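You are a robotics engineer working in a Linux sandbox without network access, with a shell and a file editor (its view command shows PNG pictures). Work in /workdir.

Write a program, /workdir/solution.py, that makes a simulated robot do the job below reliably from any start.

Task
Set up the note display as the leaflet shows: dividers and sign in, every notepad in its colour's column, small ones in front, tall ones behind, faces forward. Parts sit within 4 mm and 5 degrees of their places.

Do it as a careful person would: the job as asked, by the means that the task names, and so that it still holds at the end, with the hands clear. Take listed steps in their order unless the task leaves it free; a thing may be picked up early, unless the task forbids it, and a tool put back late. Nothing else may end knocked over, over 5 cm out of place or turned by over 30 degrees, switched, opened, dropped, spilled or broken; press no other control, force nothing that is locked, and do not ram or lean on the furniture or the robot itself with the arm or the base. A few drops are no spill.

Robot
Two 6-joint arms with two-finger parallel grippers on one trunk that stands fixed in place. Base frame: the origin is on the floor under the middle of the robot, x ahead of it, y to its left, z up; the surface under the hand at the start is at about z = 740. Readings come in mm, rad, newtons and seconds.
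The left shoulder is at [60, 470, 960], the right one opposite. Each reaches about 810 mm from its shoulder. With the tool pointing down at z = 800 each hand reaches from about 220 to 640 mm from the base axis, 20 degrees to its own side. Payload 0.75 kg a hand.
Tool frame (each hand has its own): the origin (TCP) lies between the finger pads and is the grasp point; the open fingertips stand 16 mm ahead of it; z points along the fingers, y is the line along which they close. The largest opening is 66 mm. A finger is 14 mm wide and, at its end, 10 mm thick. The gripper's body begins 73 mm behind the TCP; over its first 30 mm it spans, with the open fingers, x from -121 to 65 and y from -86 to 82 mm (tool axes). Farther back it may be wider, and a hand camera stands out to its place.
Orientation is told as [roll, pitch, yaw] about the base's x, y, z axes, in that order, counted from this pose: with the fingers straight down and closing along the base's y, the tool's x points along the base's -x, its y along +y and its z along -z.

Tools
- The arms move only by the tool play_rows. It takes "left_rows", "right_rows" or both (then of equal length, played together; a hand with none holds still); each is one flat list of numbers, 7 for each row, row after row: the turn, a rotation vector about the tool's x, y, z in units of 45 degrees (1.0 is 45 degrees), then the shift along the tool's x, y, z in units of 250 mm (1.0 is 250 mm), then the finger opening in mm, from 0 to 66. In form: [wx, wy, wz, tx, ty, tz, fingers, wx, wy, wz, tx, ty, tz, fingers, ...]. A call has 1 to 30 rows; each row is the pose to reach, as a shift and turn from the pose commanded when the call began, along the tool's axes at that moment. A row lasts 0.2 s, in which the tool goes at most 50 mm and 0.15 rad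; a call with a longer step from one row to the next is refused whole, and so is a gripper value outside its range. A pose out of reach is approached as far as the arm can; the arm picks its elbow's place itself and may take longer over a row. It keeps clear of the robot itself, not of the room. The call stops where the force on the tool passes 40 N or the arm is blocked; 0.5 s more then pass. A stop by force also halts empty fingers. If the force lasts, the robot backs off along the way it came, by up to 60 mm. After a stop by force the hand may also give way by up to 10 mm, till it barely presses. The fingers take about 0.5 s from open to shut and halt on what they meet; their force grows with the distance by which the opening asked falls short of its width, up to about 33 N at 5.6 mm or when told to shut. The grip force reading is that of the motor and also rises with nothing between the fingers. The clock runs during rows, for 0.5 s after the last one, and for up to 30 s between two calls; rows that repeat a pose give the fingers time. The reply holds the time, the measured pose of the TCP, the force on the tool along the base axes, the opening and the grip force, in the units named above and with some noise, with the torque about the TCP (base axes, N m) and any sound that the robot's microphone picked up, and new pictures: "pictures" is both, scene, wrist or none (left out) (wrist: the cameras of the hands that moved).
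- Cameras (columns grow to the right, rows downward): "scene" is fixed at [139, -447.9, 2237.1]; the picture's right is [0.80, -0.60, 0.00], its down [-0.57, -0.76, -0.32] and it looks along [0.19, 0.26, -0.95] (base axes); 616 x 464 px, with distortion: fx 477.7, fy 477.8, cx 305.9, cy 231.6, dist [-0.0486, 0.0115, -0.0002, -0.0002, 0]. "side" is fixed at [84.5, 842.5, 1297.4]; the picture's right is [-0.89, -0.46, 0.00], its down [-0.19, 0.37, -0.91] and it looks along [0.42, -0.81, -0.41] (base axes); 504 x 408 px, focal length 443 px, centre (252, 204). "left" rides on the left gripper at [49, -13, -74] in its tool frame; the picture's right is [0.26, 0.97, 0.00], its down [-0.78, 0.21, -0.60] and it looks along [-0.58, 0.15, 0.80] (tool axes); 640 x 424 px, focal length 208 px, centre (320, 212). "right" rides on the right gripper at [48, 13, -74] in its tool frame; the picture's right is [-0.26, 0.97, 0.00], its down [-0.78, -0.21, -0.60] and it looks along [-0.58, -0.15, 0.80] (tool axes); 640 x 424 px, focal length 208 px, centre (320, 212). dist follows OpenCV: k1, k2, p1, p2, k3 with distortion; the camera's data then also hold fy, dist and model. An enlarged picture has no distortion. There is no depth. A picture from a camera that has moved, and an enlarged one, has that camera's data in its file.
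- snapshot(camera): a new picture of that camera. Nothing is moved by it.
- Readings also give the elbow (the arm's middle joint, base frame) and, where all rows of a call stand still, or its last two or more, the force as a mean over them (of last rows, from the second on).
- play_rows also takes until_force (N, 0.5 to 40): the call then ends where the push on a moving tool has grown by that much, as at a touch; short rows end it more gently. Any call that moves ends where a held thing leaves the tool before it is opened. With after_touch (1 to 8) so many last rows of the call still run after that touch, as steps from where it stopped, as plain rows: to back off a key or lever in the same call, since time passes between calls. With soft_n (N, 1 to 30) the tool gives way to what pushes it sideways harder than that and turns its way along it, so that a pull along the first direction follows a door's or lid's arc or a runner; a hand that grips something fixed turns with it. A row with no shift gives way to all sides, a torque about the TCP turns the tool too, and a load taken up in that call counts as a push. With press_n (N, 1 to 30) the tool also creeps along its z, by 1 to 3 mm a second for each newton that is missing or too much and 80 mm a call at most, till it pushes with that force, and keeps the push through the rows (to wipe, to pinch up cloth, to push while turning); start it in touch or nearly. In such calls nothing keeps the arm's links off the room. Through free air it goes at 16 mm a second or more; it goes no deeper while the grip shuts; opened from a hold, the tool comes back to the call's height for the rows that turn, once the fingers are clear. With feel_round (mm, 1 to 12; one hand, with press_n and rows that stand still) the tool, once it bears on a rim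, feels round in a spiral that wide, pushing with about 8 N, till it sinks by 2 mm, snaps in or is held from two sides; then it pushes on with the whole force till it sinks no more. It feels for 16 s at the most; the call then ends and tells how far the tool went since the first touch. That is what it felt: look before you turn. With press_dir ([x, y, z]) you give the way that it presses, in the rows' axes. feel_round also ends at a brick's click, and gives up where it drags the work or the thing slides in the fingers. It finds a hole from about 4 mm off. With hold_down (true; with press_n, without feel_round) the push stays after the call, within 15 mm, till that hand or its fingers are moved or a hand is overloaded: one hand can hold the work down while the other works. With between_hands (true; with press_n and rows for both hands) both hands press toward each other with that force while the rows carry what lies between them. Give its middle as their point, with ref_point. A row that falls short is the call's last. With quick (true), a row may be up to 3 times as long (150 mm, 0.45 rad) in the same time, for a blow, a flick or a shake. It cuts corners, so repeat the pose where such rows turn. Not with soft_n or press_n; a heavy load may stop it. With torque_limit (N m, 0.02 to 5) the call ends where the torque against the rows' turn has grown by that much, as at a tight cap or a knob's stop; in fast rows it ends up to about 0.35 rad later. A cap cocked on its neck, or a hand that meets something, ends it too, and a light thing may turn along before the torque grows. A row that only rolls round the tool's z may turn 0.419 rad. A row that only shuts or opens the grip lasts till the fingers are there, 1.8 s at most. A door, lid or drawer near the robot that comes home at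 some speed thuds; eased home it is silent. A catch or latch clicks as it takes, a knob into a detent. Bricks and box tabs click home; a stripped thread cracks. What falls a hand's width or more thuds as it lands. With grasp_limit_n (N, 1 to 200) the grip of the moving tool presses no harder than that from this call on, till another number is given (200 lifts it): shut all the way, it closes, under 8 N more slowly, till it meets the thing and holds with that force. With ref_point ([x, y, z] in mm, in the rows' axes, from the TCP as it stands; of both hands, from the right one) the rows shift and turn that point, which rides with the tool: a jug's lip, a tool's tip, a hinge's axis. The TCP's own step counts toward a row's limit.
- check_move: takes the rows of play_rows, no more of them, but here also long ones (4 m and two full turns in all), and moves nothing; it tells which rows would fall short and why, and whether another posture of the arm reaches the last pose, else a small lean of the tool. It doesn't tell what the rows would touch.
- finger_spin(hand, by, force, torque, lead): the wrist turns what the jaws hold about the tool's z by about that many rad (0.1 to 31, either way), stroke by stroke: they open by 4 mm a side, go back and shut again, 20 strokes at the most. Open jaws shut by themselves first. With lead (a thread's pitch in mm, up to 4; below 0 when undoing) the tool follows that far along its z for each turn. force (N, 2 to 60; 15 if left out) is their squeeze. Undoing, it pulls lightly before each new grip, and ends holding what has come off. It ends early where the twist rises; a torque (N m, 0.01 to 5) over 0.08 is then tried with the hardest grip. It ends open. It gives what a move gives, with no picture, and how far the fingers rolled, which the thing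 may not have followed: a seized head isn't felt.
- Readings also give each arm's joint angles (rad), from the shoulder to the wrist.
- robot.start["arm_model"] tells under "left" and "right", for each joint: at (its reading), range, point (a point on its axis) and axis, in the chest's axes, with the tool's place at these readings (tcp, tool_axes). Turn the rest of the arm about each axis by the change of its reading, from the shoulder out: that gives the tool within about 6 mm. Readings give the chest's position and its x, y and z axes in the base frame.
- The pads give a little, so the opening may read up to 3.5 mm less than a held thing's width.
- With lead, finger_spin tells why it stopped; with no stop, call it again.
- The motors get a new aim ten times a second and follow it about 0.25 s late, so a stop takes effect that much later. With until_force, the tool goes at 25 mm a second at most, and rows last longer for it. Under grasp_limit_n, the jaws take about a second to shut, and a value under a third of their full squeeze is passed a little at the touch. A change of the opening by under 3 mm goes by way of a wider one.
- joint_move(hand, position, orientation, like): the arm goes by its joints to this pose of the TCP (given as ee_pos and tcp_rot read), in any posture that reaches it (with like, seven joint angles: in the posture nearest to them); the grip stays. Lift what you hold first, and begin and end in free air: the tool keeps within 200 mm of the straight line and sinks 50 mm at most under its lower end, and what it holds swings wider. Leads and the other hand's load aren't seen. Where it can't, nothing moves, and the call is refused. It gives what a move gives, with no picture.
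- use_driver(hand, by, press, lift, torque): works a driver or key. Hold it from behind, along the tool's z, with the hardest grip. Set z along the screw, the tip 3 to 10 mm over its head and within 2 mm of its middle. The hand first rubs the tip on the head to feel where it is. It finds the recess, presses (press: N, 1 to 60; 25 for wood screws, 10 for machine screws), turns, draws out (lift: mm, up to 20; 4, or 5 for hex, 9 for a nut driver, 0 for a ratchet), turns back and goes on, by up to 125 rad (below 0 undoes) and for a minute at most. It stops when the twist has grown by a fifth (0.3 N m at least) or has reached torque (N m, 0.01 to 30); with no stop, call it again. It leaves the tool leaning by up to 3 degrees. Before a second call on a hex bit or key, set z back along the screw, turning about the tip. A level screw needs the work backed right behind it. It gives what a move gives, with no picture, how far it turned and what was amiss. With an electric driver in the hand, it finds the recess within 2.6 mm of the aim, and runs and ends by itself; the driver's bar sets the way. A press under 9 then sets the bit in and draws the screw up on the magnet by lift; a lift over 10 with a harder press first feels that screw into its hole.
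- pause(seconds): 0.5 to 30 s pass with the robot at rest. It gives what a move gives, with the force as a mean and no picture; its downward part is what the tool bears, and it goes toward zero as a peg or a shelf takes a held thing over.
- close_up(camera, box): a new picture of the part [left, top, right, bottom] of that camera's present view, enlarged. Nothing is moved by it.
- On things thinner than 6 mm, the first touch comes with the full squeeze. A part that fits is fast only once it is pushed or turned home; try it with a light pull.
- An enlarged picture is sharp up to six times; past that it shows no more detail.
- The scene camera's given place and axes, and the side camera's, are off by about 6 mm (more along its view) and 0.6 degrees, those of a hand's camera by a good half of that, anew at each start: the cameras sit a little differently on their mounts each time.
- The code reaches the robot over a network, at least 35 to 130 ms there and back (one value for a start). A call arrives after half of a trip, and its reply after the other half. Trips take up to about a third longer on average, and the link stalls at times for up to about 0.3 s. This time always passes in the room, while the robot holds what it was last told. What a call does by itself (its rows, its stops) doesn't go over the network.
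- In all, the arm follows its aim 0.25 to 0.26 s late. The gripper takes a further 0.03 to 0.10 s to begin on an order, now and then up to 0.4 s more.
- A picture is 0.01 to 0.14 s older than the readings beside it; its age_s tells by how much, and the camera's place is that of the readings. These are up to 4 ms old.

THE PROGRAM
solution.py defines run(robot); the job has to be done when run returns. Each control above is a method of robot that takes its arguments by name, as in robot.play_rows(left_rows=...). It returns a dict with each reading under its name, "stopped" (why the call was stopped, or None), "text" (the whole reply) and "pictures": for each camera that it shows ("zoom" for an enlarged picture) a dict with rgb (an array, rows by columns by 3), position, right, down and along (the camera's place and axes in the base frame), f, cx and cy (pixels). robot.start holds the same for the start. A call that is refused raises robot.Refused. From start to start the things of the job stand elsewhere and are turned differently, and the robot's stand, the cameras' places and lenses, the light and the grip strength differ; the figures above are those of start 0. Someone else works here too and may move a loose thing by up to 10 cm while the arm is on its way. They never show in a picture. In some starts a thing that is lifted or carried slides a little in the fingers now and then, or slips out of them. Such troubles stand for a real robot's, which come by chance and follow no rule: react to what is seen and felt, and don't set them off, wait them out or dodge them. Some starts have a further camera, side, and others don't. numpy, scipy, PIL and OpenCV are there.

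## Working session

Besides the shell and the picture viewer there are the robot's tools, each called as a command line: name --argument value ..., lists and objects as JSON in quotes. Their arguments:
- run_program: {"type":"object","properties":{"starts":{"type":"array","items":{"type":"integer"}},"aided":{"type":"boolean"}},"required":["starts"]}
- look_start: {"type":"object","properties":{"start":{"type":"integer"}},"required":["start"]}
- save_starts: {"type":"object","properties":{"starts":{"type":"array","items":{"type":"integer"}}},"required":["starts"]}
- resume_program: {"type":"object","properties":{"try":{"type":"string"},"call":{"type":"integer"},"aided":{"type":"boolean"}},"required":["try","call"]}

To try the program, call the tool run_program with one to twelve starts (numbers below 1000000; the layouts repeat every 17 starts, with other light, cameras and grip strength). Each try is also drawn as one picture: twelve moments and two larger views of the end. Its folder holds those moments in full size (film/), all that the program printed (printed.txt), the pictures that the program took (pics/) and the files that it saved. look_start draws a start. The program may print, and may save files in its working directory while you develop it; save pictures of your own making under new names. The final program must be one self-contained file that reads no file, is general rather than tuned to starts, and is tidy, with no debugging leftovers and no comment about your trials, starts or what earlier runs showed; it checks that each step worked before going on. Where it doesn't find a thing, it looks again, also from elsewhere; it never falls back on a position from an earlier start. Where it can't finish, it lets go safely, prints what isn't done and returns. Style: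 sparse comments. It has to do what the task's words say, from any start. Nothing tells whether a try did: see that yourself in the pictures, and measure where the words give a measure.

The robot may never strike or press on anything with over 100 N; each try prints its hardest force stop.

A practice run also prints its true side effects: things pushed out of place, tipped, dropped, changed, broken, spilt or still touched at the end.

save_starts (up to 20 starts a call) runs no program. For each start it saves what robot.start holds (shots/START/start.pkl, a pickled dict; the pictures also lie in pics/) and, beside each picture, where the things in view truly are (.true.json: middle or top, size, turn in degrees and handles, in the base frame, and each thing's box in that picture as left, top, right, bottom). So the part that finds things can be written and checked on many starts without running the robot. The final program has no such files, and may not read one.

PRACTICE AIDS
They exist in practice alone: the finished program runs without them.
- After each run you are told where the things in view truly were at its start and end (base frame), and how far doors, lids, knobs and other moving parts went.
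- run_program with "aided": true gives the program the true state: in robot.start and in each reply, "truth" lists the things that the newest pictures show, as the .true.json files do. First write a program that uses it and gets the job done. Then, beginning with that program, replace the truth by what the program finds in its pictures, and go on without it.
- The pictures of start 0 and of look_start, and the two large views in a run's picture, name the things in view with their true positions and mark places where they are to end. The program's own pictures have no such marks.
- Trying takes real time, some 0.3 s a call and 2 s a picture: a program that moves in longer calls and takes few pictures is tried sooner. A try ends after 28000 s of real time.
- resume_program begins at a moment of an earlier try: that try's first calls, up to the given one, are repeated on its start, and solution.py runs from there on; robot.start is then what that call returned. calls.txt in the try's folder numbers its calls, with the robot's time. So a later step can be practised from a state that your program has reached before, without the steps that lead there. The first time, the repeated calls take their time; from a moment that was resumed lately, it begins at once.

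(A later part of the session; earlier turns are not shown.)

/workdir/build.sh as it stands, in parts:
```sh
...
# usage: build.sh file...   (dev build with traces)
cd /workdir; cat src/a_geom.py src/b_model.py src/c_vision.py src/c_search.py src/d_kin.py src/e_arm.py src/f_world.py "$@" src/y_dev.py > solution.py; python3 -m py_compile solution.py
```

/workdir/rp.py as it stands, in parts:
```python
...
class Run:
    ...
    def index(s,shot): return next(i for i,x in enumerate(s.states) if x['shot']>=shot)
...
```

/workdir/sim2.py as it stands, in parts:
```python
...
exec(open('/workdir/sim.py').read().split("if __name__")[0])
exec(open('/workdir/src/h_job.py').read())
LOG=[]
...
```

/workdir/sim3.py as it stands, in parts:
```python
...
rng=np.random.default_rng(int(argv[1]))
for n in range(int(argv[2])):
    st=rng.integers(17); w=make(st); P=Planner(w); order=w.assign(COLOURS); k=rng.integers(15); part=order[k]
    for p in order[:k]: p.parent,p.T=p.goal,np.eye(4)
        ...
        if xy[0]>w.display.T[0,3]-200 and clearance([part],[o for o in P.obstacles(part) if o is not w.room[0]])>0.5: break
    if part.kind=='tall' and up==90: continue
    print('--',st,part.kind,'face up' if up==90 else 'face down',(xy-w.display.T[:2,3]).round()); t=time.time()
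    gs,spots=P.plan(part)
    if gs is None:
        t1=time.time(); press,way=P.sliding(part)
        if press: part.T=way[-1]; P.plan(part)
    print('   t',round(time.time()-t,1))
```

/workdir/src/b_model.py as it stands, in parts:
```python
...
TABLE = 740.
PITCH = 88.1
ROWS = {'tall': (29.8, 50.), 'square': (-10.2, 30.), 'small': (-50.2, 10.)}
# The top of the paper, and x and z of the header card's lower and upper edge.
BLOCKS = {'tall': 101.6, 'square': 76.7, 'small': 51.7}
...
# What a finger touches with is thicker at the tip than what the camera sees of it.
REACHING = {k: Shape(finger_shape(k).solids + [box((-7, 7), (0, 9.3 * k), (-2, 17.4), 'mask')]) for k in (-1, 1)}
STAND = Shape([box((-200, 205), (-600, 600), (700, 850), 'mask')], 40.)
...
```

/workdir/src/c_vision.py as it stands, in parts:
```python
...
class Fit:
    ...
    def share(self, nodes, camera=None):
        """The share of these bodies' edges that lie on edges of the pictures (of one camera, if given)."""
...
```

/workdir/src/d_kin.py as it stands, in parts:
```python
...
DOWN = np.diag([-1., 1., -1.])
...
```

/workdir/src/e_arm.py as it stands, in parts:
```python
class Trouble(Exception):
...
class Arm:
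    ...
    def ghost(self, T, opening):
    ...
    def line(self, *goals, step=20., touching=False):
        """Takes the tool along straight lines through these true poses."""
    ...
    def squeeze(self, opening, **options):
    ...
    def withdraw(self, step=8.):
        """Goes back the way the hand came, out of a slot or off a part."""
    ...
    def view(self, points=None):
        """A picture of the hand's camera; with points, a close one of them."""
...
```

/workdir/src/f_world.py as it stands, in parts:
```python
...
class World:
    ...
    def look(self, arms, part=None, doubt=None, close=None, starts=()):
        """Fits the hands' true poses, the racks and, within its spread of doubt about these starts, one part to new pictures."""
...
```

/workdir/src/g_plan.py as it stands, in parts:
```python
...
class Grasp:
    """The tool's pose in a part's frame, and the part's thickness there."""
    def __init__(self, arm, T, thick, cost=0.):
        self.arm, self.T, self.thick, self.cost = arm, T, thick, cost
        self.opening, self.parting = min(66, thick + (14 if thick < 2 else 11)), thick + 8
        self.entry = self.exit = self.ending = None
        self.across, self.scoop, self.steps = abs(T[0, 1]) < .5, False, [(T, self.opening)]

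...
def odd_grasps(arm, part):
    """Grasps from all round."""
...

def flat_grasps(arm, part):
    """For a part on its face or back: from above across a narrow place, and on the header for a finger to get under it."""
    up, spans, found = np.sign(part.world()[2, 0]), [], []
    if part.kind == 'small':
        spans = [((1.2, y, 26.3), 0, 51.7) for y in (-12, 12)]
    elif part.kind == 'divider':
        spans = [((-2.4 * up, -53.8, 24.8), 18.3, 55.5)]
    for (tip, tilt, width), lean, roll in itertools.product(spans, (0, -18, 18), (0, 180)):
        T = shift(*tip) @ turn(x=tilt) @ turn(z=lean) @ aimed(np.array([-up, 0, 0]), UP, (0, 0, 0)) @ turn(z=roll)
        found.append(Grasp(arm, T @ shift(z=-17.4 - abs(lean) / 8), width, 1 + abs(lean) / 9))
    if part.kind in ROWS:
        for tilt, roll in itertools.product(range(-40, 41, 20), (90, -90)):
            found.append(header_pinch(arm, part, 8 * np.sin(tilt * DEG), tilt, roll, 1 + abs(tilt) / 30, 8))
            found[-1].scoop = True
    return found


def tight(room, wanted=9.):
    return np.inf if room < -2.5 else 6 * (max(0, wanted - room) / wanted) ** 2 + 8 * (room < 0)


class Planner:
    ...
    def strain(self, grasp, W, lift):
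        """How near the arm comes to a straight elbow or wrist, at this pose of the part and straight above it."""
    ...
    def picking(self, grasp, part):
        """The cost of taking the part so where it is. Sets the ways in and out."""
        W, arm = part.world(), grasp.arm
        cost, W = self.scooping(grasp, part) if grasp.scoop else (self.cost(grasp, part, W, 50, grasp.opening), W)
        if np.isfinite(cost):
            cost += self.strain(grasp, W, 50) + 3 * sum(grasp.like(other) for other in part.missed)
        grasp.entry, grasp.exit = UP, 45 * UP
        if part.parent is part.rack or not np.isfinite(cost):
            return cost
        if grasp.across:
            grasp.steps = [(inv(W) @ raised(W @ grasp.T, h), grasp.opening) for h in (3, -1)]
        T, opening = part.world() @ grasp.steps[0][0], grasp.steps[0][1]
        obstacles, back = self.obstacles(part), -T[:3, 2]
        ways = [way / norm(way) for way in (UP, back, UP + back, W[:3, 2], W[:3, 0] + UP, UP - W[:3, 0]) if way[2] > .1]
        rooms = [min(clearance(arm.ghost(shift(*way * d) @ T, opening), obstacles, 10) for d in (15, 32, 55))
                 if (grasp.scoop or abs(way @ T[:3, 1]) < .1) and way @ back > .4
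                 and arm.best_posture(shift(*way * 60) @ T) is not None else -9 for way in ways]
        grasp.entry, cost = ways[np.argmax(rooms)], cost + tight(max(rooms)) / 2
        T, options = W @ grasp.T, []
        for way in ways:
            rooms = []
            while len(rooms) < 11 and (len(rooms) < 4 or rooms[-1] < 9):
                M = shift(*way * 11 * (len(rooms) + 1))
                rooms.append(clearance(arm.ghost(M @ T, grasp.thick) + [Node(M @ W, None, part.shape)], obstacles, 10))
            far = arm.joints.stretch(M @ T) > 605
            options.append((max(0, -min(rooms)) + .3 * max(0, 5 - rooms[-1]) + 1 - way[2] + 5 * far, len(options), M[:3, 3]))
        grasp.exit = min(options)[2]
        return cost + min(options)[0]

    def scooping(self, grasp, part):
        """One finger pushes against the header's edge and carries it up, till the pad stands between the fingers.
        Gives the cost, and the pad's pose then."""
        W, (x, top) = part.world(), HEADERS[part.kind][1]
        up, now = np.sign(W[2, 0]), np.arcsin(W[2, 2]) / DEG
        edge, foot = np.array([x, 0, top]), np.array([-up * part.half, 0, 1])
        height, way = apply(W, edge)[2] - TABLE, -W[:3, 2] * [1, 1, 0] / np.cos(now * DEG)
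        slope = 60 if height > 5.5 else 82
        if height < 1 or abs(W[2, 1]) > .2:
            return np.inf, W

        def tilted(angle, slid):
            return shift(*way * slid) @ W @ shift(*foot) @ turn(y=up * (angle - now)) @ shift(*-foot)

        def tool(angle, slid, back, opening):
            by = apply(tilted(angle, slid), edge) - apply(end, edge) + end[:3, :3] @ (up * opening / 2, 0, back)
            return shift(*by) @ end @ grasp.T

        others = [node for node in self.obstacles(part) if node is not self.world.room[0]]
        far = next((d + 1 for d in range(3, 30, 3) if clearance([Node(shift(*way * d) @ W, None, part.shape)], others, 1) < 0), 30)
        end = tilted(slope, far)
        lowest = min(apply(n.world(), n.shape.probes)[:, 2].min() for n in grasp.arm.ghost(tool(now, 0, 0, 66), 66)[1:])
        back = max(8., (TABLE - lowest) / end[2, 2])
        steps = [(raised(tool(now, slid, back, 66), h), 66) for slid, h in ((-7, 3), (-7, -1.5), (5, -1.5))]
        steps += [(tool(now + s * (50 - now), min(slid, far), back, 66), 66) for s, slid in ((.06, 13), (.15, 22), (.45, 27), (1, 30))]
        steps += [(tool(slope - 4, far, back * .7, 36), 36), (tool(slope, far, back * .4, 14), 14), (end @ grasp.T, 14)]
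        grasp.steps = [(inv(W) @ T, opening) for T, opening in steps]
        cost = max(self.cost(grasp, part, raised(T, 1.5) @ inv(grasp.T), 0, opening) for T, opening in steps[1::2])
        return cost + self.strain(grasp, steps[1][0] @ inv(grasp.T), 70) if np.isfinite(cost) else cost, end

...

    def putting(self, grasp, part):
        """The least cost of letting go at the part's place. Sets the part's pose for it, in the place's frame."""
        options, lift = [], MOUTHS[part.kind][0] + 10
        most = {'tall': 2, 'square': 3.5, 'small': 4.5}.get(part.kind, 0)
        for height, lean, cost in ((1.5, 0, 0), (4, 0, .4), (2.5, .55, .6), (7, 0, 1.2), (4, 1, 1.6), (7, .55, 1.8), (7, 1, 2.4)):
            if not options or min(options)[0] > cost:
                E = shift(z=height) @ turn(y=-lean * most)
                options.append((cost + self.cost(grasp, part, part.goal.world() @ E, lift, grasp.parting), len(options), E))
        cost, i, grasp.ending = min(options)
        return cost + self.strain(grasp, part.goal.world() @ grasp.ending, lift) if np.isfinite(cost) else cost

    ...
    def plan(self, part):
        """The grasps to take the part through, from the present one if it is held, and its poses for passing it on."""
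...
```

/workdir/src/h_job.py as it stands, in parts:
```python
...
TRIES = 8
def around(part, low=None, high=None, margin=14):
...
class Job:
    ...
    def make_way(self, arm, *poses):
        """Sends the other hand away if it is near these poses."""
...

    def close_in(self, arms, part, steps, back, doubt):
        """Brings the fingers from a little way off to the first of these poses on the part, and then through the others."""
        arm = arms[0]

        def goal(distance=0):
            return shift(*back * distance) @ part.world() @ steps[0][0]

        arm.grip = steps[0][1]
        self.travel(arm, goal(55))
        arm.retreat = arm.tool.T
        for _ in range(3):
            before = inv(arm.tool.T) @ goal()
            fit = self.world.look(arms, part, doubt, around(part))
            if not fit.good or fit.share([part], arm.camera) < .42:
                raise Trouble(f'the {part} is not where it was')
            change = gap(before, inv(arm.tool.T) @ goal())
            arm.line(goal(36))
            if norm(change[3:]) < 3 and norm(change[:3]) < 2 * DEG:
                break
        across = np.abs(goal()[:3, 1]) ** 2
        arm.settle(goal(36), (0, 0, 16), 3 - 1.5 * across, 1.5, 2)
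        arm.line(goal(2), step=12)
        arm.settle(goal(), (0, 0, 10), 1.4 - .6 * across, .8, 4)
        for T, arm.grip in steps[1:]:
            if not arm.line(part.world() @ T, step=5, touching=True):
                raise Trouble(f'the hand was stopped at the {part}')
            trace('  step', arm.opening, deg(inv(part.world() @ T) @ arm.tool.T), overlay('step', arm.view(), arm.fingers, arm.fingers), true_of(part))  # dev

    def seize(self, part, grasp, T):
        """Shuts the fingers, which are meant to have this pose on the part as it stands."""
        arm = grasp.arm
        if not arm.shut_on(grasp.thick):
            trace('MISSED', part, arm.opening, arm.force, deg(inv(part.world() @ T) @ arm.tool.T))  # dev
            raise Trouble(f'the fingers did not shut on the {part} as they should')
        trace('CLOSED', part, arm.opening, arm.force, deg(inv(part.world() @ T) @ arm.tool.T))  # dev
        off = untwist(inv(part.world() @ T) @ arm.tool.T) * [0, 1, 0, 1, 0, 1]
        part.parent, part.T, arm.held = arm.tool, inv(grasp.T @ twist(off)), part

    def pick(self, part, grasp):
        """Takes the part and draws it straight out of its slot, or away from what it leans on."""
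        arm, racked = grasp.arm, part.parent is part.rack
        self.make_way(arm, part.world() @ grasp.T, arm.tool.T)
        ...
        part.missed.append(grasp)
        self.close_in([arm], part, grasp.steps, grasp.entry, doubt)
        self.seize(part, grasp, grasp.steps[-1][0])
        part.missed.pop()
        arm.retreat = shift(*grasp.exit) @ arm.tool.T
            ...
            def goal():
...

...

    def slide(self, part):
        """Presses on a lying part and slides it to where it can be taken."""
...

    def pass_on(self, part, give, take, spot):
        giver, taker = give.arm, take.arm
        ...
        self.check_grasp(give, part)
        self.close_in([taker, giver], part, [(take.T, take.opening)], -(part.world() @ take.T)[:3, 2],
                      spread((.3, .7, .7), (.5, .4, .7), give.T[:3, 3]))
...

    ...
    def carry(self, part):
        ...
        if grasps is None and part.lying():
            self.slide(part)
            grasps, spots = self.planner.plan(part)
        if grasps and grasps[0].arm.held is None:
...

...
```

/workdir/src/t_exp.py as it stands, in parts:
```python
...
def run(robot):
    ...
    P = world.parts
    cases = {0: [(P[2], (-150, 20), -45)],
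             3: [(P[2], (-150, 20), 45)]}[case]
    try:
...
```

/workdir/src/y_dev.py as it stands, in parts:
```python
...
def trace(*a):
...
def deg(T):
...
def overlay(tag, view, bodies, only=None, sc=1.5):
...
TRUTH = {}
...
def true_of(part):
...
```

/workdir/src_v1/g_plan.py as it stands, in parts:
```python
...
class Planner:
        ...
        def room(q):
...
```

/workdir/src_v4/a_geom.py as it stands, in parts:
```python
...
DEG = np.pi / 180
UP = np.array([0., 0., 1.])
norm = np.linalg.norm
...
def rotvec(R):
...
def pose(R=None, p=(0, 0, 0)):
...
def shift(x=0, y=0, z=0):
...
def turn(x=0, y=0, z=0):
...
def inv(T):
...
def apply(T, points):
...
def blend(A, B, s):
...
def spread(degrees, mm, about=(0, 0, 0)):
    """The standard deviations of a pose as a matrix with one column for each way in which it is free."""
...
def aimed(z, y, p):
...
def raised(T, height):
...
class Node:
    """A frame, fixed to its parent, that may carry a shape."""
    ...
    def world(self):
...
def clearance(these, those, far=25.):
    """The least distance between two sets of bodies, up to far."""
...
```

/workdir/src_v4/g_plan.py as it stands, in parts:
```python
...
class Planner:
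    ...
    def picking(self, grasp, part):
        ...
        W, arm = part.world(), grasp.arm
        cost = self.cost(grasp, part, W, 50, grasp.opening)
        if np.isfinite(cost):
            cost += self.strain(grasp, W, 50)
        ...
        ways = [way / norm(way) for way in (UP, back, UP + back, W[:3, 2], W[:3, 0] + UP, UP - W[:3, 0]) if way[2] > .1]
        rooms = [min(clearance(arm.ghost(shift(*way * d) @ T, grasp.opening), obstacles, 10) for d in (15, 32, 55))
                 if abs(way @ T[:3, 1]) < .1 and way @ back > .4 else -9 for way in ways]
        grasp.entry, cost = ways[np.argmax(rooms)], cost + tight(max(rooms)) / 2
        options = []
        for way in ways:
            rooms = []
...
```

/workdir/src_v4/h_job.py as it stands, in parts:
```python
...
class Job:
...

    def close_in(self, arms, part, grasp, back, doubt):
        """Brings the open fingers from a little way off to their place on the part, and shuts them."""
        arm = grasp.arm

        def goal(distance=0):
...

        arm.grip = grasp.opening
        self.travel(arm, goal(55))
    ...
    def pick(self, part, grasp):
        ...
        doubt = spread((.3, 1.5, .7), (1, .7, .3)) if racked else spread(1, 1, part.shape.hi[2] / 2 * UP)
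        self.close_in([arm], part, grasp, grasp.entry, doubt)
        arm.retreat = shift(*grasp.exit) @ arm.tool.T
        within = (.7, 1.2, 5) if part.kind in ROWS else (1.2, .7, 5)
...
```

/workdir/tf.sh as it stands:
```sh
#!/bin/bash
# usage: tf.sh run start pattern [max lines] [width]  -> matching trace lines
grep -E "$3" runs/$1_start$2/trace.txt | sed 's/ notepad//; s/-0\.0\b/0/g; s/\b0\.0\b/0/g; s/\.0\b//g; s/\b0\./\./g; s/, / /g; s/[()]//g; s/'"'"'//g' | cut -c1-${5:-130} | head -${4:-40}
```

```bash
cd /workdir; python3 - <<'E'
p='src/g_plan.py'; s=open(p).read()
s=s.replace("self.across, self.scoop, self.steps = abs(T[0, 1]) < .5, False, [(T, self.opening)]","self.across, self.steps = abs(T[0, 1]) < .5, [T]")
a=s.index("def flat_grasps(")
b=s.index("def tight(")
s=s[:a]+'''def from_above(part, tip, heading, lean=0.):
    """The tool's pose, in a lying part's frame, with the fingertips at this point and pointing down."""
    down = aimed(np.array([-np.sign(part.world()[2, 0]), 0, 0]), UP, (0, 0, 0))
    return shift(*tip) @ turn(x=heading) @ turn(z=lean) @ down @ shift(z=-TIP - abs(lean) / 8)


def flat_grasps(arm, part):
    """For a part on its face or back: from above, across a place that is narrow enough."""
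    spans = {'small': [((1.2, y, 26.3), 0, 51.7) for y in (-12, 12)],
             'divider': [((-2.4 * np.sign(part.world()[2, 0]), -53.8, 24.8), 18.3, 55.5)]}.get(part.kind, [])
    return [Grasp(arm, from_above(part, tip, heading, lean) @ turn(z=roll), width, 1 + abs(lean) / 9)
            for (tip, heading, width), lean, roll in itertools.product(spans, (0, -18, 18), (0, 180))]


def feet(part):
    """The edges that a lying part may be stood on: the part's pose over each, its height then, and a cost."""
    up, found = np.sign(part.world()[2, 0]), []
    ways = {'sign': [(UP, 0), (-UP, 0)], 'divider': []}.get(
        part.kind, [(np.array([0, k, 0.]), 4 * (up > 0 and part.kind == 'tall')) for k in (-1, 1)] + [(UP, 0)] * int(up > 0))
    for way, cost in ways:
        reach = (part.shape.probes - part.centre) @ way
        found.append((inv(aimed(way, np.cross(way, [-up, 0, 0]), part.centre + way * reach.min())), np.ptp(reach), cost))
    return found


'''+s[b:]
s=s.replace("""        cost, W = self.scooping(grasp, part) if grasp.scoop else (self.cost(grasp, part, W, 50, grasp.opening), W)
""","""        cost = self.cost(grasp, part, W, 50, grasp.opening)
""")
s=s.replace("""            grasp.steps = [(inv(W) @ raised(W @ grasp.T, h), grasp.opening) for h in (3, -1)]
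        T, opening = part.world() @ grasp.steps[0][0], grasp.steps[0][1]
        obstacles, back = self.obstacles(part), -T[:3, 2]
""","""            grasp.steps = [inv(W) @ raised(W @ grasp.T, h) for h in (3, -1)]
        T, obstacles = W @ grasp.T, self.obstacles(part)
        back = -T[:3, 2]
""")
s=s.replace("arm.ghost(shift(*way * d) @ T, opening), obstacles, 10) for d in (15, 32, 55))","arm.ghost(shift(*way * d) @ T, grasp.opening), obstacles, 10) for d in (15, 32, 55))")
s=s.replace("""if (grasp.scoop or abs(way @ T[:3, 1]) < .1) and way @ back > .4
                 and arm""","""if abs(way @ T[:3, 1]) < .1 and way @ back > .4 and arm""")
s=s.replace("        T, options = W @ grasp.T, []\n","        options = []\n")
a=s.index("    def scooping(")
b=s.index("    def putting(")
s=s[:a]+'''    def walls(self):
        """Frames on the table at the sides of the display and the racks, with x away from them; their half lengths."""
        for node, yaw in itertools.product([self.world.display] + self.world.racks, range(0, 360, 90)):
            lo, hi = node.shape.lo, node.shape.hi
            depth, length = np.abs((hi - lo) @ turn(z=yaw)[:3, :3])[:2] / 2
            yield node, node.T @ shift(*(lo + hi)[:2] / 2) @ turn(z=yaw) @ shift(depth), length

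    def steering(self, part, poses, opening, grasps, way):
        """The cheapest of these grasps for pushing the part, with the tool's poses that way(grasp) gives."""
        best = np.inf, None
        for grasp in sorted(grasps, key=lambda g: g.cost):
            cost, tools = grasp.cost, way(grasp)
            for T in tools[::-3]:
                if cost < best[0]:
                    M = T @ inv(grasp.T)
                    cost = max(cost, grasp.cost + self.cost(grasp, part, M, 50, opening) + self.strain(grasp, M, 50))
            if cost < best[0]:
                grasp.opening, grasp.steps, best = opening, [inv(part.world()) @ T for T in tools], (cost, grasp)
        return best

    def sliding(self, part, goal, out):
        """The cost of sliding a lying part to this pose with the fingertips, and the grasp for it."""
        W, others = part.world(), [node for node in self.obstacles(part) if node is not self.world.room[0]]
        start, end = (apply(T, part.centre) for T in (W, goal))
        yaw = rotvec(goal @ inv(W))[2] / DEG
        for first, via in ((0, 0), (0, 25), (20, 25), (20, 50), (45, 50)):
            clear = self.away(part, others) * first
            stops = [(start, yaw), (start + clear, yaw), (end + out * via, 0), (end, 0)]
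            way = [shift(*a + s * (b - a)) @ turn(z=-u - s * (v - u)) @ shift(*-end) @ goal
                   for (a, u), (b, v) in zip(stops, stops[1:]) if norm(a - b) + abs(u - v) for s in np.linspace(0, 1, 6)[1:]]
            if all(clearance([Node(M, None, part.shape)], others, 0) > -2 and self.on_table(part, M) for M in way):
                break
        else:
            return np.inf, None
        top = part.centre + (np.sign(W[2, 0]) * part.half, 0, 0)
        presses = [Grasp(arm, from_above(part, top, heading), 0, 0) for arm in self.world.arms for heading in range(0, 360, 45)]
        cost, press = self.steering(part, way, 30., presses, lambda g: [raised(M @ g.T, h) for M, h in [(W, 4), (W, -4)] + [(M, -4) for M in way]])
        return cost + (first + via) / 40, press

    def away(self, part, others):
        """The level direction in which a lying part gains the most room."""
        ways = [turn(z=heading)[:3, 0] for heading in range(0, 360, 45)]
        return max(ways, key=lambda way: clearance([Node(shift(*way * 20) @ part.world(), None, part.shape)], others, 40))

    def on_table(self, part, W):
        return apply(W, part.centre)[0] > self.world.display.T[0, 3] - 205

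    def pivoting(self, part, wall, foot, height, loose):
        """The cost of standing a part up that lies with this foot to a wall, by pushing on its far edge, and the grasp for it."""
        def tilted(angle):
            return wall @ shift(2 * part.half * np.sin(angle * DEG)) @ turn(y=90 - angle) @ shift(-part.half)

        def way(grasp):
            R, low = (tilted(0) @ foot @ grasp.T)[:3, :3], part.half - min(3.3, part.half)
            corner = R @ (7 * np.sign(R[:, 0] @ -wall[:3, 0]), 0, TIP)
            path = [(0, apply(inv(tilted(0)) @ part.world(), part.shape.probes)[:, 2].max() - height + 7, 0), (0, -6, 0)]
            path += [(angle, -6 + 5 * loose * np.interp(angle, (0, 20, 45, 70), (0, 1, 1, 0)), loose * np.interp(angle, (0, 20, 50), (0, 8, 14)))
                     for angle in (5, 12, 20, 30, 40, 50, 60, 70, 80, 92)]
            return [pose(R, apply(tilted(angle), (low, 0, height + out)) - wall[:3, 0] * given - corner) for angle, out, given in path]

        lying = tilted(0) @ foot
        pushes = [Grasp(arm, inv(lying) @ wall @ shift(height + 14, 0, 3) @ turn(y=lean) @ turn(z=roll) @ pose(DOWN) @ shift(z=-TIP), 0, lean / 20)
                  for arm in self.world.arms for lean in (0, 12)[:1 + int(part.half > 4)] for roll in (0, 180)]
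        return self.steering(part, None, 24., pushes, way) + (tilted(90) @ foot,)

    def standing(self, part):
        """How to stand a lying part up against the display or a rack: grasps to slide it there and to pivot it."""
        W, options, best = part.world(), [], (np.inf, None, None, None, None)
        others = [node for node in self.obstacles(part) if node is not self.world.room[0]]
        for (node, frame, length), (foot, height, cost) in itertools.product(self.walls(), feet(part)):
            here = apply(inv(frame) @ W, part.centre)[1]
            for y in [y for y in here + 25. * np.arange(-8, 9) if abs(y) < length - 22] or [0]:
                wall = frame @ shift(y=y)
                goal = wall @ shift(4, 0, part.half) @ turn(y=90) @ foot
                yaw, by = norm(rotvec(goal @ inv(W))) / DEG, apply(inv(wall) @ W, part.centre) - apply(inv(wall) @ goal, part.centre)
                there = yaw < 12 and abs(by[1]) < 10 and -8 < by[0] < 30
                cost_here = cost + (node is not self.world.display) + (0 if there else 1.5 + yaw / 50 + norm(by) / 40)
                options.append((cost_here, len(options), node, wall, foot, height, goal, there))
        for cost, i, node, wall, foot, height, goal, there in sorted(options)[:150]:
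            if cost + 1 > best[0]:
                break
            if not self.on_table(part, goal) or clearance([Node(goal, None, part.shape)], others, 3) < 2:
                continue
            part.T = W if there else goal
            extra, push, part.T = self.pivoting(part, wall, foot, height, node is not self.world.display)
            upright, cost = part.T, cost + extra
            if cost < best[0]:
                takes = [g for arm in self.world.arms for g in odd_grasps(arm, part) if (upright @ g.T)[2, 2] < -.6]
                cost += min(g.cost + self.picking(g, part) for g in takes[::3]) / 2
            part.T = W
            extra, press = (0, None) if there or cost >= best[0] else self.sliding(part, goal, wall[:3, 0])
            best = min(best, (cost + extra, press, goal, push, upright), key=lambda b: b[0])
        trace('STANDING', part, best[0], *([deg(inv(W) @ best[2]), best[1] and best[1].arm.hand, best[3].arm.hand, best[4][:3, 3]] if best[3] else []))  # dev
        return best[1:]

'''+s[b:]
open(p,'w').write(s)
p='src/b_model.py'; s=open(p).read()
s=s.replace("PITCH = 88.1\n","PITCH = 88.1\nTIP = 17.4\n").replace("(-2, 17.4)","(-2, TIP)")
open(p,'w').write(s)
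p='src/h_job.py'; s=open(p).read()
s=s.replace("def close_in(self, arms, part, steps, back, doubt):\n        \"\"\"Brings the fingers from a little way off to the first of these poses on the part, and then through the others.\"\"\"\n        arm = arms[0]\n",
"def close_in(self, arms, part, grasp, back, doubt):\n        \"\"\"Brings the fingers from a little way off to the grasp's first pose on the part, and then through the others.\"\"\"\n        arm = arms[0]\n")
s=s.replace("@ part.world() @ steps[0][0]","@ part.world() @ grasp.steps[0]").replace("arm.grip = steps[0][1]","arm.grip = grasp.opening")
a=s.index("        for T, arm.grip in steps[1:]:")
b=s.index("    def seize(")
s=s[:a]+'''        for T in grasp.steps[1:] if len(grasp.steps) > 2 and 'log' in TRUTH else []:  # dev
            arm.line(part.world() @ T, step=4, touching=True); trace('  step', deg(inv(part.world() @ T) @ arm.tool.T), overlay('step', arm.view(), arm.fingers, arm.fingers), true_of(part))  # dev
            if T is grasp.steps[-1]: return  # dev
        if grasp.steps[1:] and not arm.line(*part.world() @ grasp.steps[1:], step=4, touching=True):
            raise Trouble(f'the hand was stopped at the {part}')

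'''+s[b:]
s=s.replace("self.close_in([arm], part, grasp.steps, grasp.entry, doubt)\n        self.seize(part, grasp, grasp.steps[-1][0])","self.close_in([arm], part, grasp, grasp.entry, doubt)\n        self.seize(part, grasp, grasp.steps[-1])")
s=s.replace("self.close_in([taker, giver], part, [(take.T, take.opening)], ","take.steps = [take.T]\n        self.close_in([taker, giver], part, take, ")
a=s.index("    def slide(self, part):")
b=s.index("    def pass_on(")
s=s[:a]+'''    def shove(self, part, grasp, end):
        """Pushes a lying part through the grasp's poses, and sees whether it has come to this one."""
        arm, W = grasp.arm, part.world()
        self.make_way(arm, W, arm.tool.T)
        self.close_in([arm], part, grasp, UP, spread(1, 1, part.middle))
        arm.retreat = raised(arm.tool.T, 60)
        arm.withdraw(5)
        arm.squeeze(66)
        part.T = end
        fit = self.world.look([arm], part, spread((6, 3, 3), 6, part.centre), around(part, margin=30), [blend(end, W, s / 6) for s in range(4)])
        trace('SHOVED', fit.share([part]), deg(inv(end) @ part.T), true_of(part))  # dev
        if fit.share([part]) < .55:
            raise Trouble(f'the {part} did not go where it was pushed')

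    def stand_up(self, part):
        """Slides a lying part to the side of the display or a rack, and pivots it upright there."""
        for _ in range(4):
            press, lying, push, upright = self.planner.standing(part)
            if push is None:
                part.tries = TRIES
                raise Trouble(f'the {part} lies where the fingers cannot take it')
            self.shove(part, *((press, lying) if press else (push, upright)))
            if not part.lying():
                return
        raise Trouble(f'the {part} could not be stood up')

'''+s[b:]
s=s.replace("            self.slide(part)\n","            self.stand_up(part)\n")
open(p,'w').write(s)
p='sim3.py'; s=open(p).read()
s=s.replace("    if part.kind=='tall' and up==90: continue\n","")
s=s.replace("""t1=time.time(); press,way=P.sliding(part)
        if press: part.T=way[-1]; P.plan(part)""","""t1=time.time(); press,lying,push,upright=P.standing(part)
        if push: part.T=upright; P.plan(part)""")
s=s.replace("k=rng.integers(15)","k=rng.choice([3,4,5,6,7,8,9,10,15])")
open(p,'w').write(s)
E
timeout 550 python3 -W error::RuntimeWarning sim3.py 1 12 2>&1 | cut -c1-160 | sed 's/ notepad//' | tail -60
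```

```text
-- 8 square face down [-152.  152.]
STANDING yellow square 4.48 [-24.7, 0.0, 0.0, -0.0, -45.4, 17.0] left left [444.1, 100.8, 779.7]
PLAN yellow square 9.23 |l tilt -100 lean 0 roll -1 th 9.2 at [0, 16, 36] |r tilt 20 lean -4 roll -1 th 0.5 at [1, -20, 84] |l tilt -60 lean -2 roll -1 
   t 6.7
-- 0 sign face down [ 20. 461.]
STANDING sign 5.01 [-14.8, -0.0, 0.0, -0.0, -42.9, -22.2] left left [502.2, 304.2, 740.0]
PLAN sign 6.71 |l tilt -20 lean 0 roll -1 th 4.1 at [0, 8, 64] |r tilt 60 lean 0 roll -1 th 4.0 at [0, -50, 60] [0.0, 1.5] [390.0, 45.3, 911.7]
   t 1.7
-- 5 tall face down [-13. 534.]
STANDING blue tall 6.5 [45.1, 0.0, -0.0, -0.0, 87.7, -36.1] left left [413.7, 272.1, 739.0]
PLAN blue tall 5.46 |l tilt -20 lean 0 roll -1 th 0.5 at [5, 20, 109] |r tilt 50 lean 0 roll -1 th 0.5 at [5, -20, 113] [0.0, 1.5] [319.9, -16.6, 861.6]
   t 7.0
-- 5 square face up [-120.  154.]
STANDING yellow square 4.13 [0.9, -0.0, 0.0, 0.0, 0.7, 0.0] None left [344.1, 53.2, 779.7]
PLAN yellow square 5.47 |r tilt 80 lean 0 roll -1 th 9.2 at [0, -16, 42] |l tilt -20 lean -4 roll 1 th 0.5 at [1, 20, 84] [-1.9, 2.5] [328.8, -93.0, 921
   t 6.8
-- 4 square face down [-163.  150.]
STANDING yellow square 6.57 [-78.7, 0.0, 0.0, -0.0, -46.5, 73.1] left left [394.1, 98.6, 779.7]
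PLAN yellow square 9.13 |l tilt -100 lean 0 roll -1 th 9.2 at [0, 16, 36] |r tilt 20 lean -4 roll -1 th 0.5 at [1, -20, 84] |l tilt -60 lean -2 roll -1 
   t 13.3
-- 15 tall face up [ 34. 510.]
STANDING pink tall 6.46 [-38.7, -0.0, 0.0, 0.0, 21.2, 32.7] left left [563.8, 353.1, 779.7]
PLAN pink tall 13.02 |l tilt 20 lean 0 roll 1 th 0.5 at [5, -20, 109] |r tilt -80 lean 0 roll -1 th 9.2 at [0, 16, 54] |l tilt 160 lean 0 roll -1 th 9.2
   t 6.1
-- 5 square face up [-134. -414.]
STANDING pink square 6.35 [61.1, -0.0, 0.0, 0.0, 48.7, 46.7] right right [365.7, -526.7, 779.7]
PLAN pink square 9.06 |r tilt 120 lean 0 roll -1 th 9.2 at [0, -19, 28] |l tilt -120 lean 0 roll -1 th 9.2 at [0, 19, 28] |r tilt 0 lean -4 roll -1 th 0
   t 4.5
-- 10 square face down [ 199. -306.]
STANDING blue square 11.96 [67.2, 0.0, -0.0, 0.0, 45.5, 209.5] right right [497.2, -457.9, 739.0]
PLAN blue square 1.81 |r tilt 10 lean -4 roll 1 th 0.5 at [1, -10, 83] [-1.9, 2.5]
   t 16.2
-- 12 square face up [-168.   83.]
STANDING yellow square 5.18 [-31.3, -0.0, -0.0, 0.0, -61.5, 30.7] right right [394.1, -95.6, 779.7]
PLAN yellow square 1.79 |l tilt -60 lean -2 roll -1 th 0.5 at [2, 20, 86] [0.0, 1.5]
   t 6.1
-- 5 square face down [-141.  162.]
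STANDING green square 5.29 [2.1, 0.0, -0.0, -0.0, -22.7, -23.9] left left [344.1, -2.9, 739.0]
PLAN green square 1.26 |r tilt 10 lean -4 roll -1 th 0.5 at [1, 0, 83] [-1.9, 2.5]
   t 18.1
-- 1 tall face down [ 13. 476.]
STANDING pink tall 5.46 [59.6, 0.0, -0.0, -0.0, 60.9, 15.5] left left [484.4, 267.4, 739.0]
PLAN pink tall 5.59 |l tilt -10 lean 0 roll -1 th 0.5 at [5, 20, 108] |r tilt 60 lean 0 roll -1 th 0.5 at [5, -20, 115] [0.0, 1.5] [369.9, -67.2, 870.7]
   t 4.8
-- 5 tall face down [140. 101.]
STANDING blue tall inf
   t 36.7
```

```bash
cd /workdir; python3 - <<'E'
p='src/t_exp.py'; s=open(p).read()
s=s.replace("{0: [(P[2], (-150, 20), -45)],","{0: [(P[2], (-150, 20), 45)],").replace("3: [(P[2], (-150, 20), 45)]}","3: [(P[4], (-150, 20), -45)]}")
open(p,'w').write(s)
E
./build.sh src/g_plan.py src/h_job.py src/t_base.py src/t_exp.py; python3 chk.py
```

```text
unused globals {'pad_shape', 'run', 'T00'}
unused methods {'__str__', '__getattr__'}
unread attrs {'source'}
```

run_program --starts '[0,3]' --aided true

```text
start 0: the program ran to its end; ended at 238 s after 205 calls; force stops 0; side effects: none; picture: runs/031_start0/film.png
truly, at the start (base frame, mm): small bagged notepad middle [330.0, 160.0, 784.0], turned -90.0 degrees; small bagged notepad middle [370.0, 160.0, 784.0], turned -90.0 degrees; square bagged notepad middle [410.0, 160.0, 796.0], turned -90.0 degrees; square bagged notepad middle [450.0, 160.0, 796.0], turned -90.0 degrees; tall bagged notepad middle [490.0, 160.0, 812.0], turned -90.0 degrees; tall bagged notepad middle [530.0, 160.0, 812.0], turned -90.0 degrees; small bagged notepad middle [385.0, -340.0, 784.0], turned -90.0 degrees; small bagged notepad middle [425.0, -340.0, 784.0], turned -90.0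 degrees; square bagged notepad middle [465.0, -340.0, 796.0], turned -90.0 degrees; square bagged notepad middle [505.0, -340.0, 796.0], turned -90.0 degrees; tall bagged notepad middle [545.0, -340.0, 812.0], turned -90.0 degrees; tall bagged notepad middle [585.0, -340.0, 812.0], turned -90.0 degrees; display divider middle [464.0, -468.0, 805.0], turned -89.0 degrees; display divider middle [464.0, -498.0, 805.0], turned -89.0 degrees; display divider middle [465.0, -528.0, 805.0], turned -89.0 degrees; header sign middle [480.0, 282.0, 788.0], turned -14.0 degrees
truly, at the end (base frame, mm): small bagged notepad middle [330.0, 160.0, 784.0], turned -90.0 degrees; small bagged notepad middle [370.0, 160.0, 784.0], turned -90.0 degrees; square bagged notepad middle [409.0, -70.0, 745.0], turned 0.0 degrees; square bagged notepad middle [450.0, 160.0, 796.0], turned -90.0 degrees; tall bagged notepad middle [490.0, 160.0, 812.0], turned -90.0 degrees; tall bagged notepad middle [530.0, 160.0, 812.0], turned -90.0 degrees; small bagged notepad middle [385.0, -340.0, 784.0], turned -90.0 degrees; small bagged notepad middle [425.0, -340.0, 784.0], turned -90.0 degrees; square bagged notepad middle [465.0, -340.0, 796.0], turned -90.0 degrees; square bagged notepad middle [505.0, -340.0, 796.0], turned -90.0 degrees; tall bagged notepad middle [545.0, -340.0, 812.0], turned -90.0 degrees; tall bagged notepad middle [585.0, -340.0, 812.0], turned -90.0 degrees; display divider middle [464.0, -468.0, 805.0], turned -89.0 degrees; display divider middle [464.0, -498.0, 805.0], turned -89.0 degrees; display divider middle [465.0, -528.0, 805.0], turned -89.0 degrees; header sign middle [480.0, 282.0, 788.0], turned -14.0 degrees
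green square notepad False 2

start 3: the program ran to its end; ended at 252 s after 178 calls; force stops 0; side effects: none; picture: runs/031_start3/film.png
truly, at the start (base frame, mm): small bagged notepad middle [396.0, 186.0, 784.0], turned -96.0 degrees; small bagged notepad middle [436.0, 181.0, 784.0], turned -96.0 degrees; square bagged notepad middle [475.0, 177.0, 796.0], turned -96.0 degrees; square bagged notepad middle [515.0, 172.0, 796.0], turned -96.0 degrees; tall bagged notepad middle [555.0, 168.0, 812.0], turned -96.0 degrees; tall bagged notepad middle [595.0, 163.0, 812.0], turned -96.0 degrees; small bagged notepad middle [379.0, -353.0, 784.0], turned -90.0 degrees; small bagged notepad middle [419.0, -353.0, 784.0], turned -90.0 degrees; square bagged notepad middle [459.0, -353.0, 796.0], turned -90.0 degrees; square bagged notepad middle [499.0, -352.0, 796.0], turned -90.0 degrees; tall bagged notepad middle [539.0, -352.0, 812.0], turned -90.0 degrees; tall bagged notepad middle [579.0, -352.0, 812.0], turned -90.0 degrees; display divider middle [581.0, -489.0, 805.0], turned -125.0 degrees; display divider middle [564.0, -514.0, 805.0], turned -125.0 degrees; display divider middle [546.0, -538.0, 805.0], turned -125.0 degrees; header sign middle [490.0, 284.0, 788.0], turned -3.0 degrees
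truly, at the end (base frame, mm): small bagged notepad middle [396.0, 185.0, 784.0], turned -96.0 degrees; small bagged notepad middle [436.0, 181.0, 784.0], turned -96.0 degrees; square bagged notepad middle [476.0, 177.0, 796.0], turned -96.0 degrees; square bagged notepad middle [516.0, 172.0, 796.0], turned -96.0 degrees; tall bagged notepad middle [398.0, -81.0, 745.0], turned -170.0 degrees; tall bagged notepad middle [595.0, 163.0, 812.0], turned -96.0 degrees; small bagged notepad middle [379.0, -353.0, 784.0], turned -90.0 degrees; small bagged notepad middle [419.0, -353.0, 784.0], turned -90.0 degrees; square bagged notepad middle [459.0, -353.0, 796.0], turned -90.0 degrees; square bagged notepad middle [499.0, -352.0, 796.0], turned -90.0 degrees; tall bagged notepad middle [539.0, -352.0, 812.0], turned -90.0 degrees; tall bagged notepad middle [579.0, -352.0, 812.0], turned -90.0 degrees; display divider middle [581.0, -489.0, 805.0], turned -125.0 degrees; display divider middle [564.0, -514.0, 805.0], turned -125.0 degrees; display divider middle [546.0, -538.0, 805.0], turned -125.0 degrees; header sign middle [490.0, 284.0, 788.0], turned -3.0 degrees
blue tall notepad False 2
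```

```bash
cd /workdir; for s in 0 3; do ./tf.sh 031 $s '^(PLAN|TROUBLE|FOUND|REFUSED|SHORT|STOPPED|STANDING|SHOVED|MISSED|CLOSED|INHAND|  step)' 50 140; echo; done
```

```text
CLOSED green square .2 32.9 [.1 .3 -.4 .5 -.4 .9]
FOUND green square 1.79 astray [-57.5 76.1 58.2 367.5 -114.5 746.1] T[-1.6 .9 1.2]
STANDING green square 4.05 [-15.3 .1 -.5 1.2 -44.6 10.7] right right [452.5 -116 779.7]
  step [-.3 -.2 .4 1.3 .8 -3.2] 27 [374 -74 745] -15 90
  step [-.3 -.1 0 1.9 2.4 -3.7] 28 [376 -74 745] -15 90
  step [-.4 -.1 -.1 1.6 2.9 -4] 29 [382 -73 745] -14 90
  step [-.5 -.3 -.3 2 3.1 -4.3] 30 [383 -73 745] -14 90
  step [-.3 -.2 -.1 1.4 3.6 -4.4] 31 [389 -73 745] -13 90
  step [-.3 -.3 -.3 1.6 3.6 -4.6] 32 [395 -73 745] -12 90
SHOVED .87 [11.7 0 .3 -1.3 21.3 2.2] [395 -73 745] -12 90
STANDING green square 1.08 [-11.7 0 -.3 1.2 -21.1 3.5] None right [452.5 -114.6 779.7]
  step [-.5 -.5 -.3 -4 -.5 2.3] 36 [410 -70 745] 0 90
  step [-.6 -.4 -.4 -3.3 -.2 2.5] 37 [409 -70 748] 0 90
  step [.3 .6 -.2 2.6 -2 -3] 38 [409 -70 745] 0 90
  step [.3 .3 -.1 1.6 -3 -3] 39 [409 -70 745] 0 90
  step [.5 .3 0 1.2 -2.4 -1.5] 40 [409 -70 745] 0 90
  step [.3 .6 0 2.5 -1.8 -3] 41 [409 -70 745] 0 90
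  step [0 -.2 -.1 -.2 -.2 1.1] 42 [409 -70 745] 0 90
  step [0 .1 -.2 1.1 .5 1.2] 43 [409 -70 745] 0 90
  step [0 .1 -.2 -.5 .2 1.8] 44 [409 -70 745] 0 90
  step [0 .1 .1 -.3 .3 1.2] 45 [409 -70 745] 0 90
  step [.1 0 .1 -1 0 1.5] 46 [409 -70 745] 0 90
SHOVED .52 [-.3 -.5 -58.8 28.7 -29.1 2.4] [409 -70 745] 0 90
TROUBLE the green square did not go where it was pushed [.1 65.6 .1 66] [423.7 -112.1 750.6] call 149
FOUND green square 1.76 astray [-68.8 69.6 69.6 416.8 -111.8 745.3] T[-.4 .4 .5]
STANDING green square 1.13 [0 .2 -.4 .8 3.5 0] None right [452.5 -111.9 779.7]
  step [-.2 -.2 -.2 -3.5 .4 .9] 63 [410 -70 745] 0 90
  step [-.5 -.5 -.1 -2.7 -.4 2.7] 64 [409 -70 747] 0 90
  step [-.2 0 -.1 1.1 1 -.8] 65 [409 -70 745] 0 90
  step [0 .1 -.1 1.3 -1.4 -1.4] 66 [409 -70 745] 0 90
  step [0 .1 -.3 1 -1.4 -1.4] 67 [409 -70 745] 0 90
  step [.2 .2 -.2 .6 -1.9 -1.7] 68 [409 -70 745] 0 90
  step [-.1 -.1 -.2 -.9 .1 1.1] 69 [409 -70 745] 0 90
  step [0 0 -.2 -.8 -.4 .8] 70 [409 -70 745] 0 90
  step [0 0 .1 -.8 -.2 1.5] 71 [409 -70 745] 0 90
  step [0 0 0 -1.1 -.4 1.3] 72 [409 -70 745] 0 90
  step [.1 0 -.1 -.8 -.1 .6] 73 [409 -70 745] 0 90
SHOVED .5 [.8 1.4 -59.2 26.7 -25.6 .2] [409 -70 745] 0 90
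TROUBLE the green square did not go where it was pushed [.1 65.6 0 65.4] [425.8 -111.6 754.1] call 204

CLOSED blue tall .3 33.1 [.2 -.1 0 .1 -.4 .9]
FOUND blue tall 1.61 astray [-59.7 -74.9 -59.9 402.2 -139 744.7] T[-.8 .2 -.1]
STANDING blue tall 5.45 [77.4 0 .1 -.3 59.7 37.9] right right [450.5 -88.8 739]
  step [-.2 -.3 -.3 -2 1.8 -3.1] 26 [383 -74 745] -167 90
  step [-.6 -.3 -.1 -1.9 2.6 -3.3] 27 [383 -74 745] -167 90
  step [0 -.5 -.2 -2.7 .7 -3.6] 28 [382 -75 745] -167 90
  step [-.2 -.7 .1 -2.6 1.3 -3.2] 29 [381 -75 745] -166 90
  step [.4 -.7 -.7 -3 .4 -3.6] 30 [380 -78 745] -165 90
  step [-.1 -.8 .8 -4.4 .1 -2.9] 31 [378 -81 745] -164 90
  step [-.1 -.4 -.1 -1.9 -.2 -3.1] 32 [383 -84 745] -164 90
  step [-.1 -.2 -.3 -2.7 1.7 -2.8] 33 [386 -83 745] -164 90
  step [-.2 -.3 -.3 -1.7 .8 -2.9] 34 [392 -84 745] -164 90
  step [-.3 -.1 -.3 -2.8 4.4 -2.8] 35 [393 -83 745] -164 90
  step [-.2 -.2 -.5 -4.8 5.6 -3.1] 36 [395 -82 745] -166 90
SHOVED .33 [12.2 -2.5 7.3 -7.1 26.4 -7.8] [395 -82 745] -166 90
TROUBLE the blue tall did not go where it was pushed [.2 65.7 .1 66] [459.8 -62.4 737.4] call 122
FOUND blue tall 1.6 astray [-59.1 -75.2 -59.2 416.1 -145.5 744.7] T[-1 .5 -.1]
STANDING blue tall 5.11 [76.5 0 .1 -.3 46.8 40.1] right right [450.6 -95.6 739]
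  step [-.1 -.2 -.4 -1.1 1.3 -4] 52 [397 -80 745] -168 90
  step [-.5 -.4 .3 -1.4 2.6 -4.2] 53 [397 -80 745] -168 90
  step [-.4 -.4 -.2 -1.8 1.8 -4.2] 54 [397 -80 745] -168 90
  step [.2 -.7 .1 -3.9 -.6 -4.5] 55 [396 -81 745] -168 90
  step [.2 -.8 .2 -4.1 -.5 -4.3] 56 [393 -82 745] -166 90
  step [.4 -.8 -.1 -4.1 -.1 -4.2] 57 [393 -82 745] -166 90
  step [.4 -.5 -.3 -3.2 1.1 -4.1] 58 [393 -82 745] -166 90
  step [.2 -.2 -.3 -3.3 2.2 -3.9] 59 [395 -82 745] -166 90
  step [-.5 -.4 -.1 -4.6 2.8 -3.6] 60 [397 -81 745] -168 90
  step [-.2 -.6 -.7 -6.3 4.6 -3.8] 61 [398 -80 745] -169 90
  step [-.2 -.2 -.2 -3.9 4.3 -3.8] 62 [398 -81 745] -170 90
SHOVED .48 [10.5 -.8 -1.7 -17.2 -.9 -15.3] [398 -81 745] -170 90
TROUBLE the blue tall did not go where it was pushed [.2 65.7 .1 65.8] [467.4 -96.5 727.4] call 177
```

```bash
cd /workdir; python3 mont.py v/a.png 3 0.48 runs/031_start0/ov/0{36,37,38,63,64,65}.jpg
```

```text
(no output)
```

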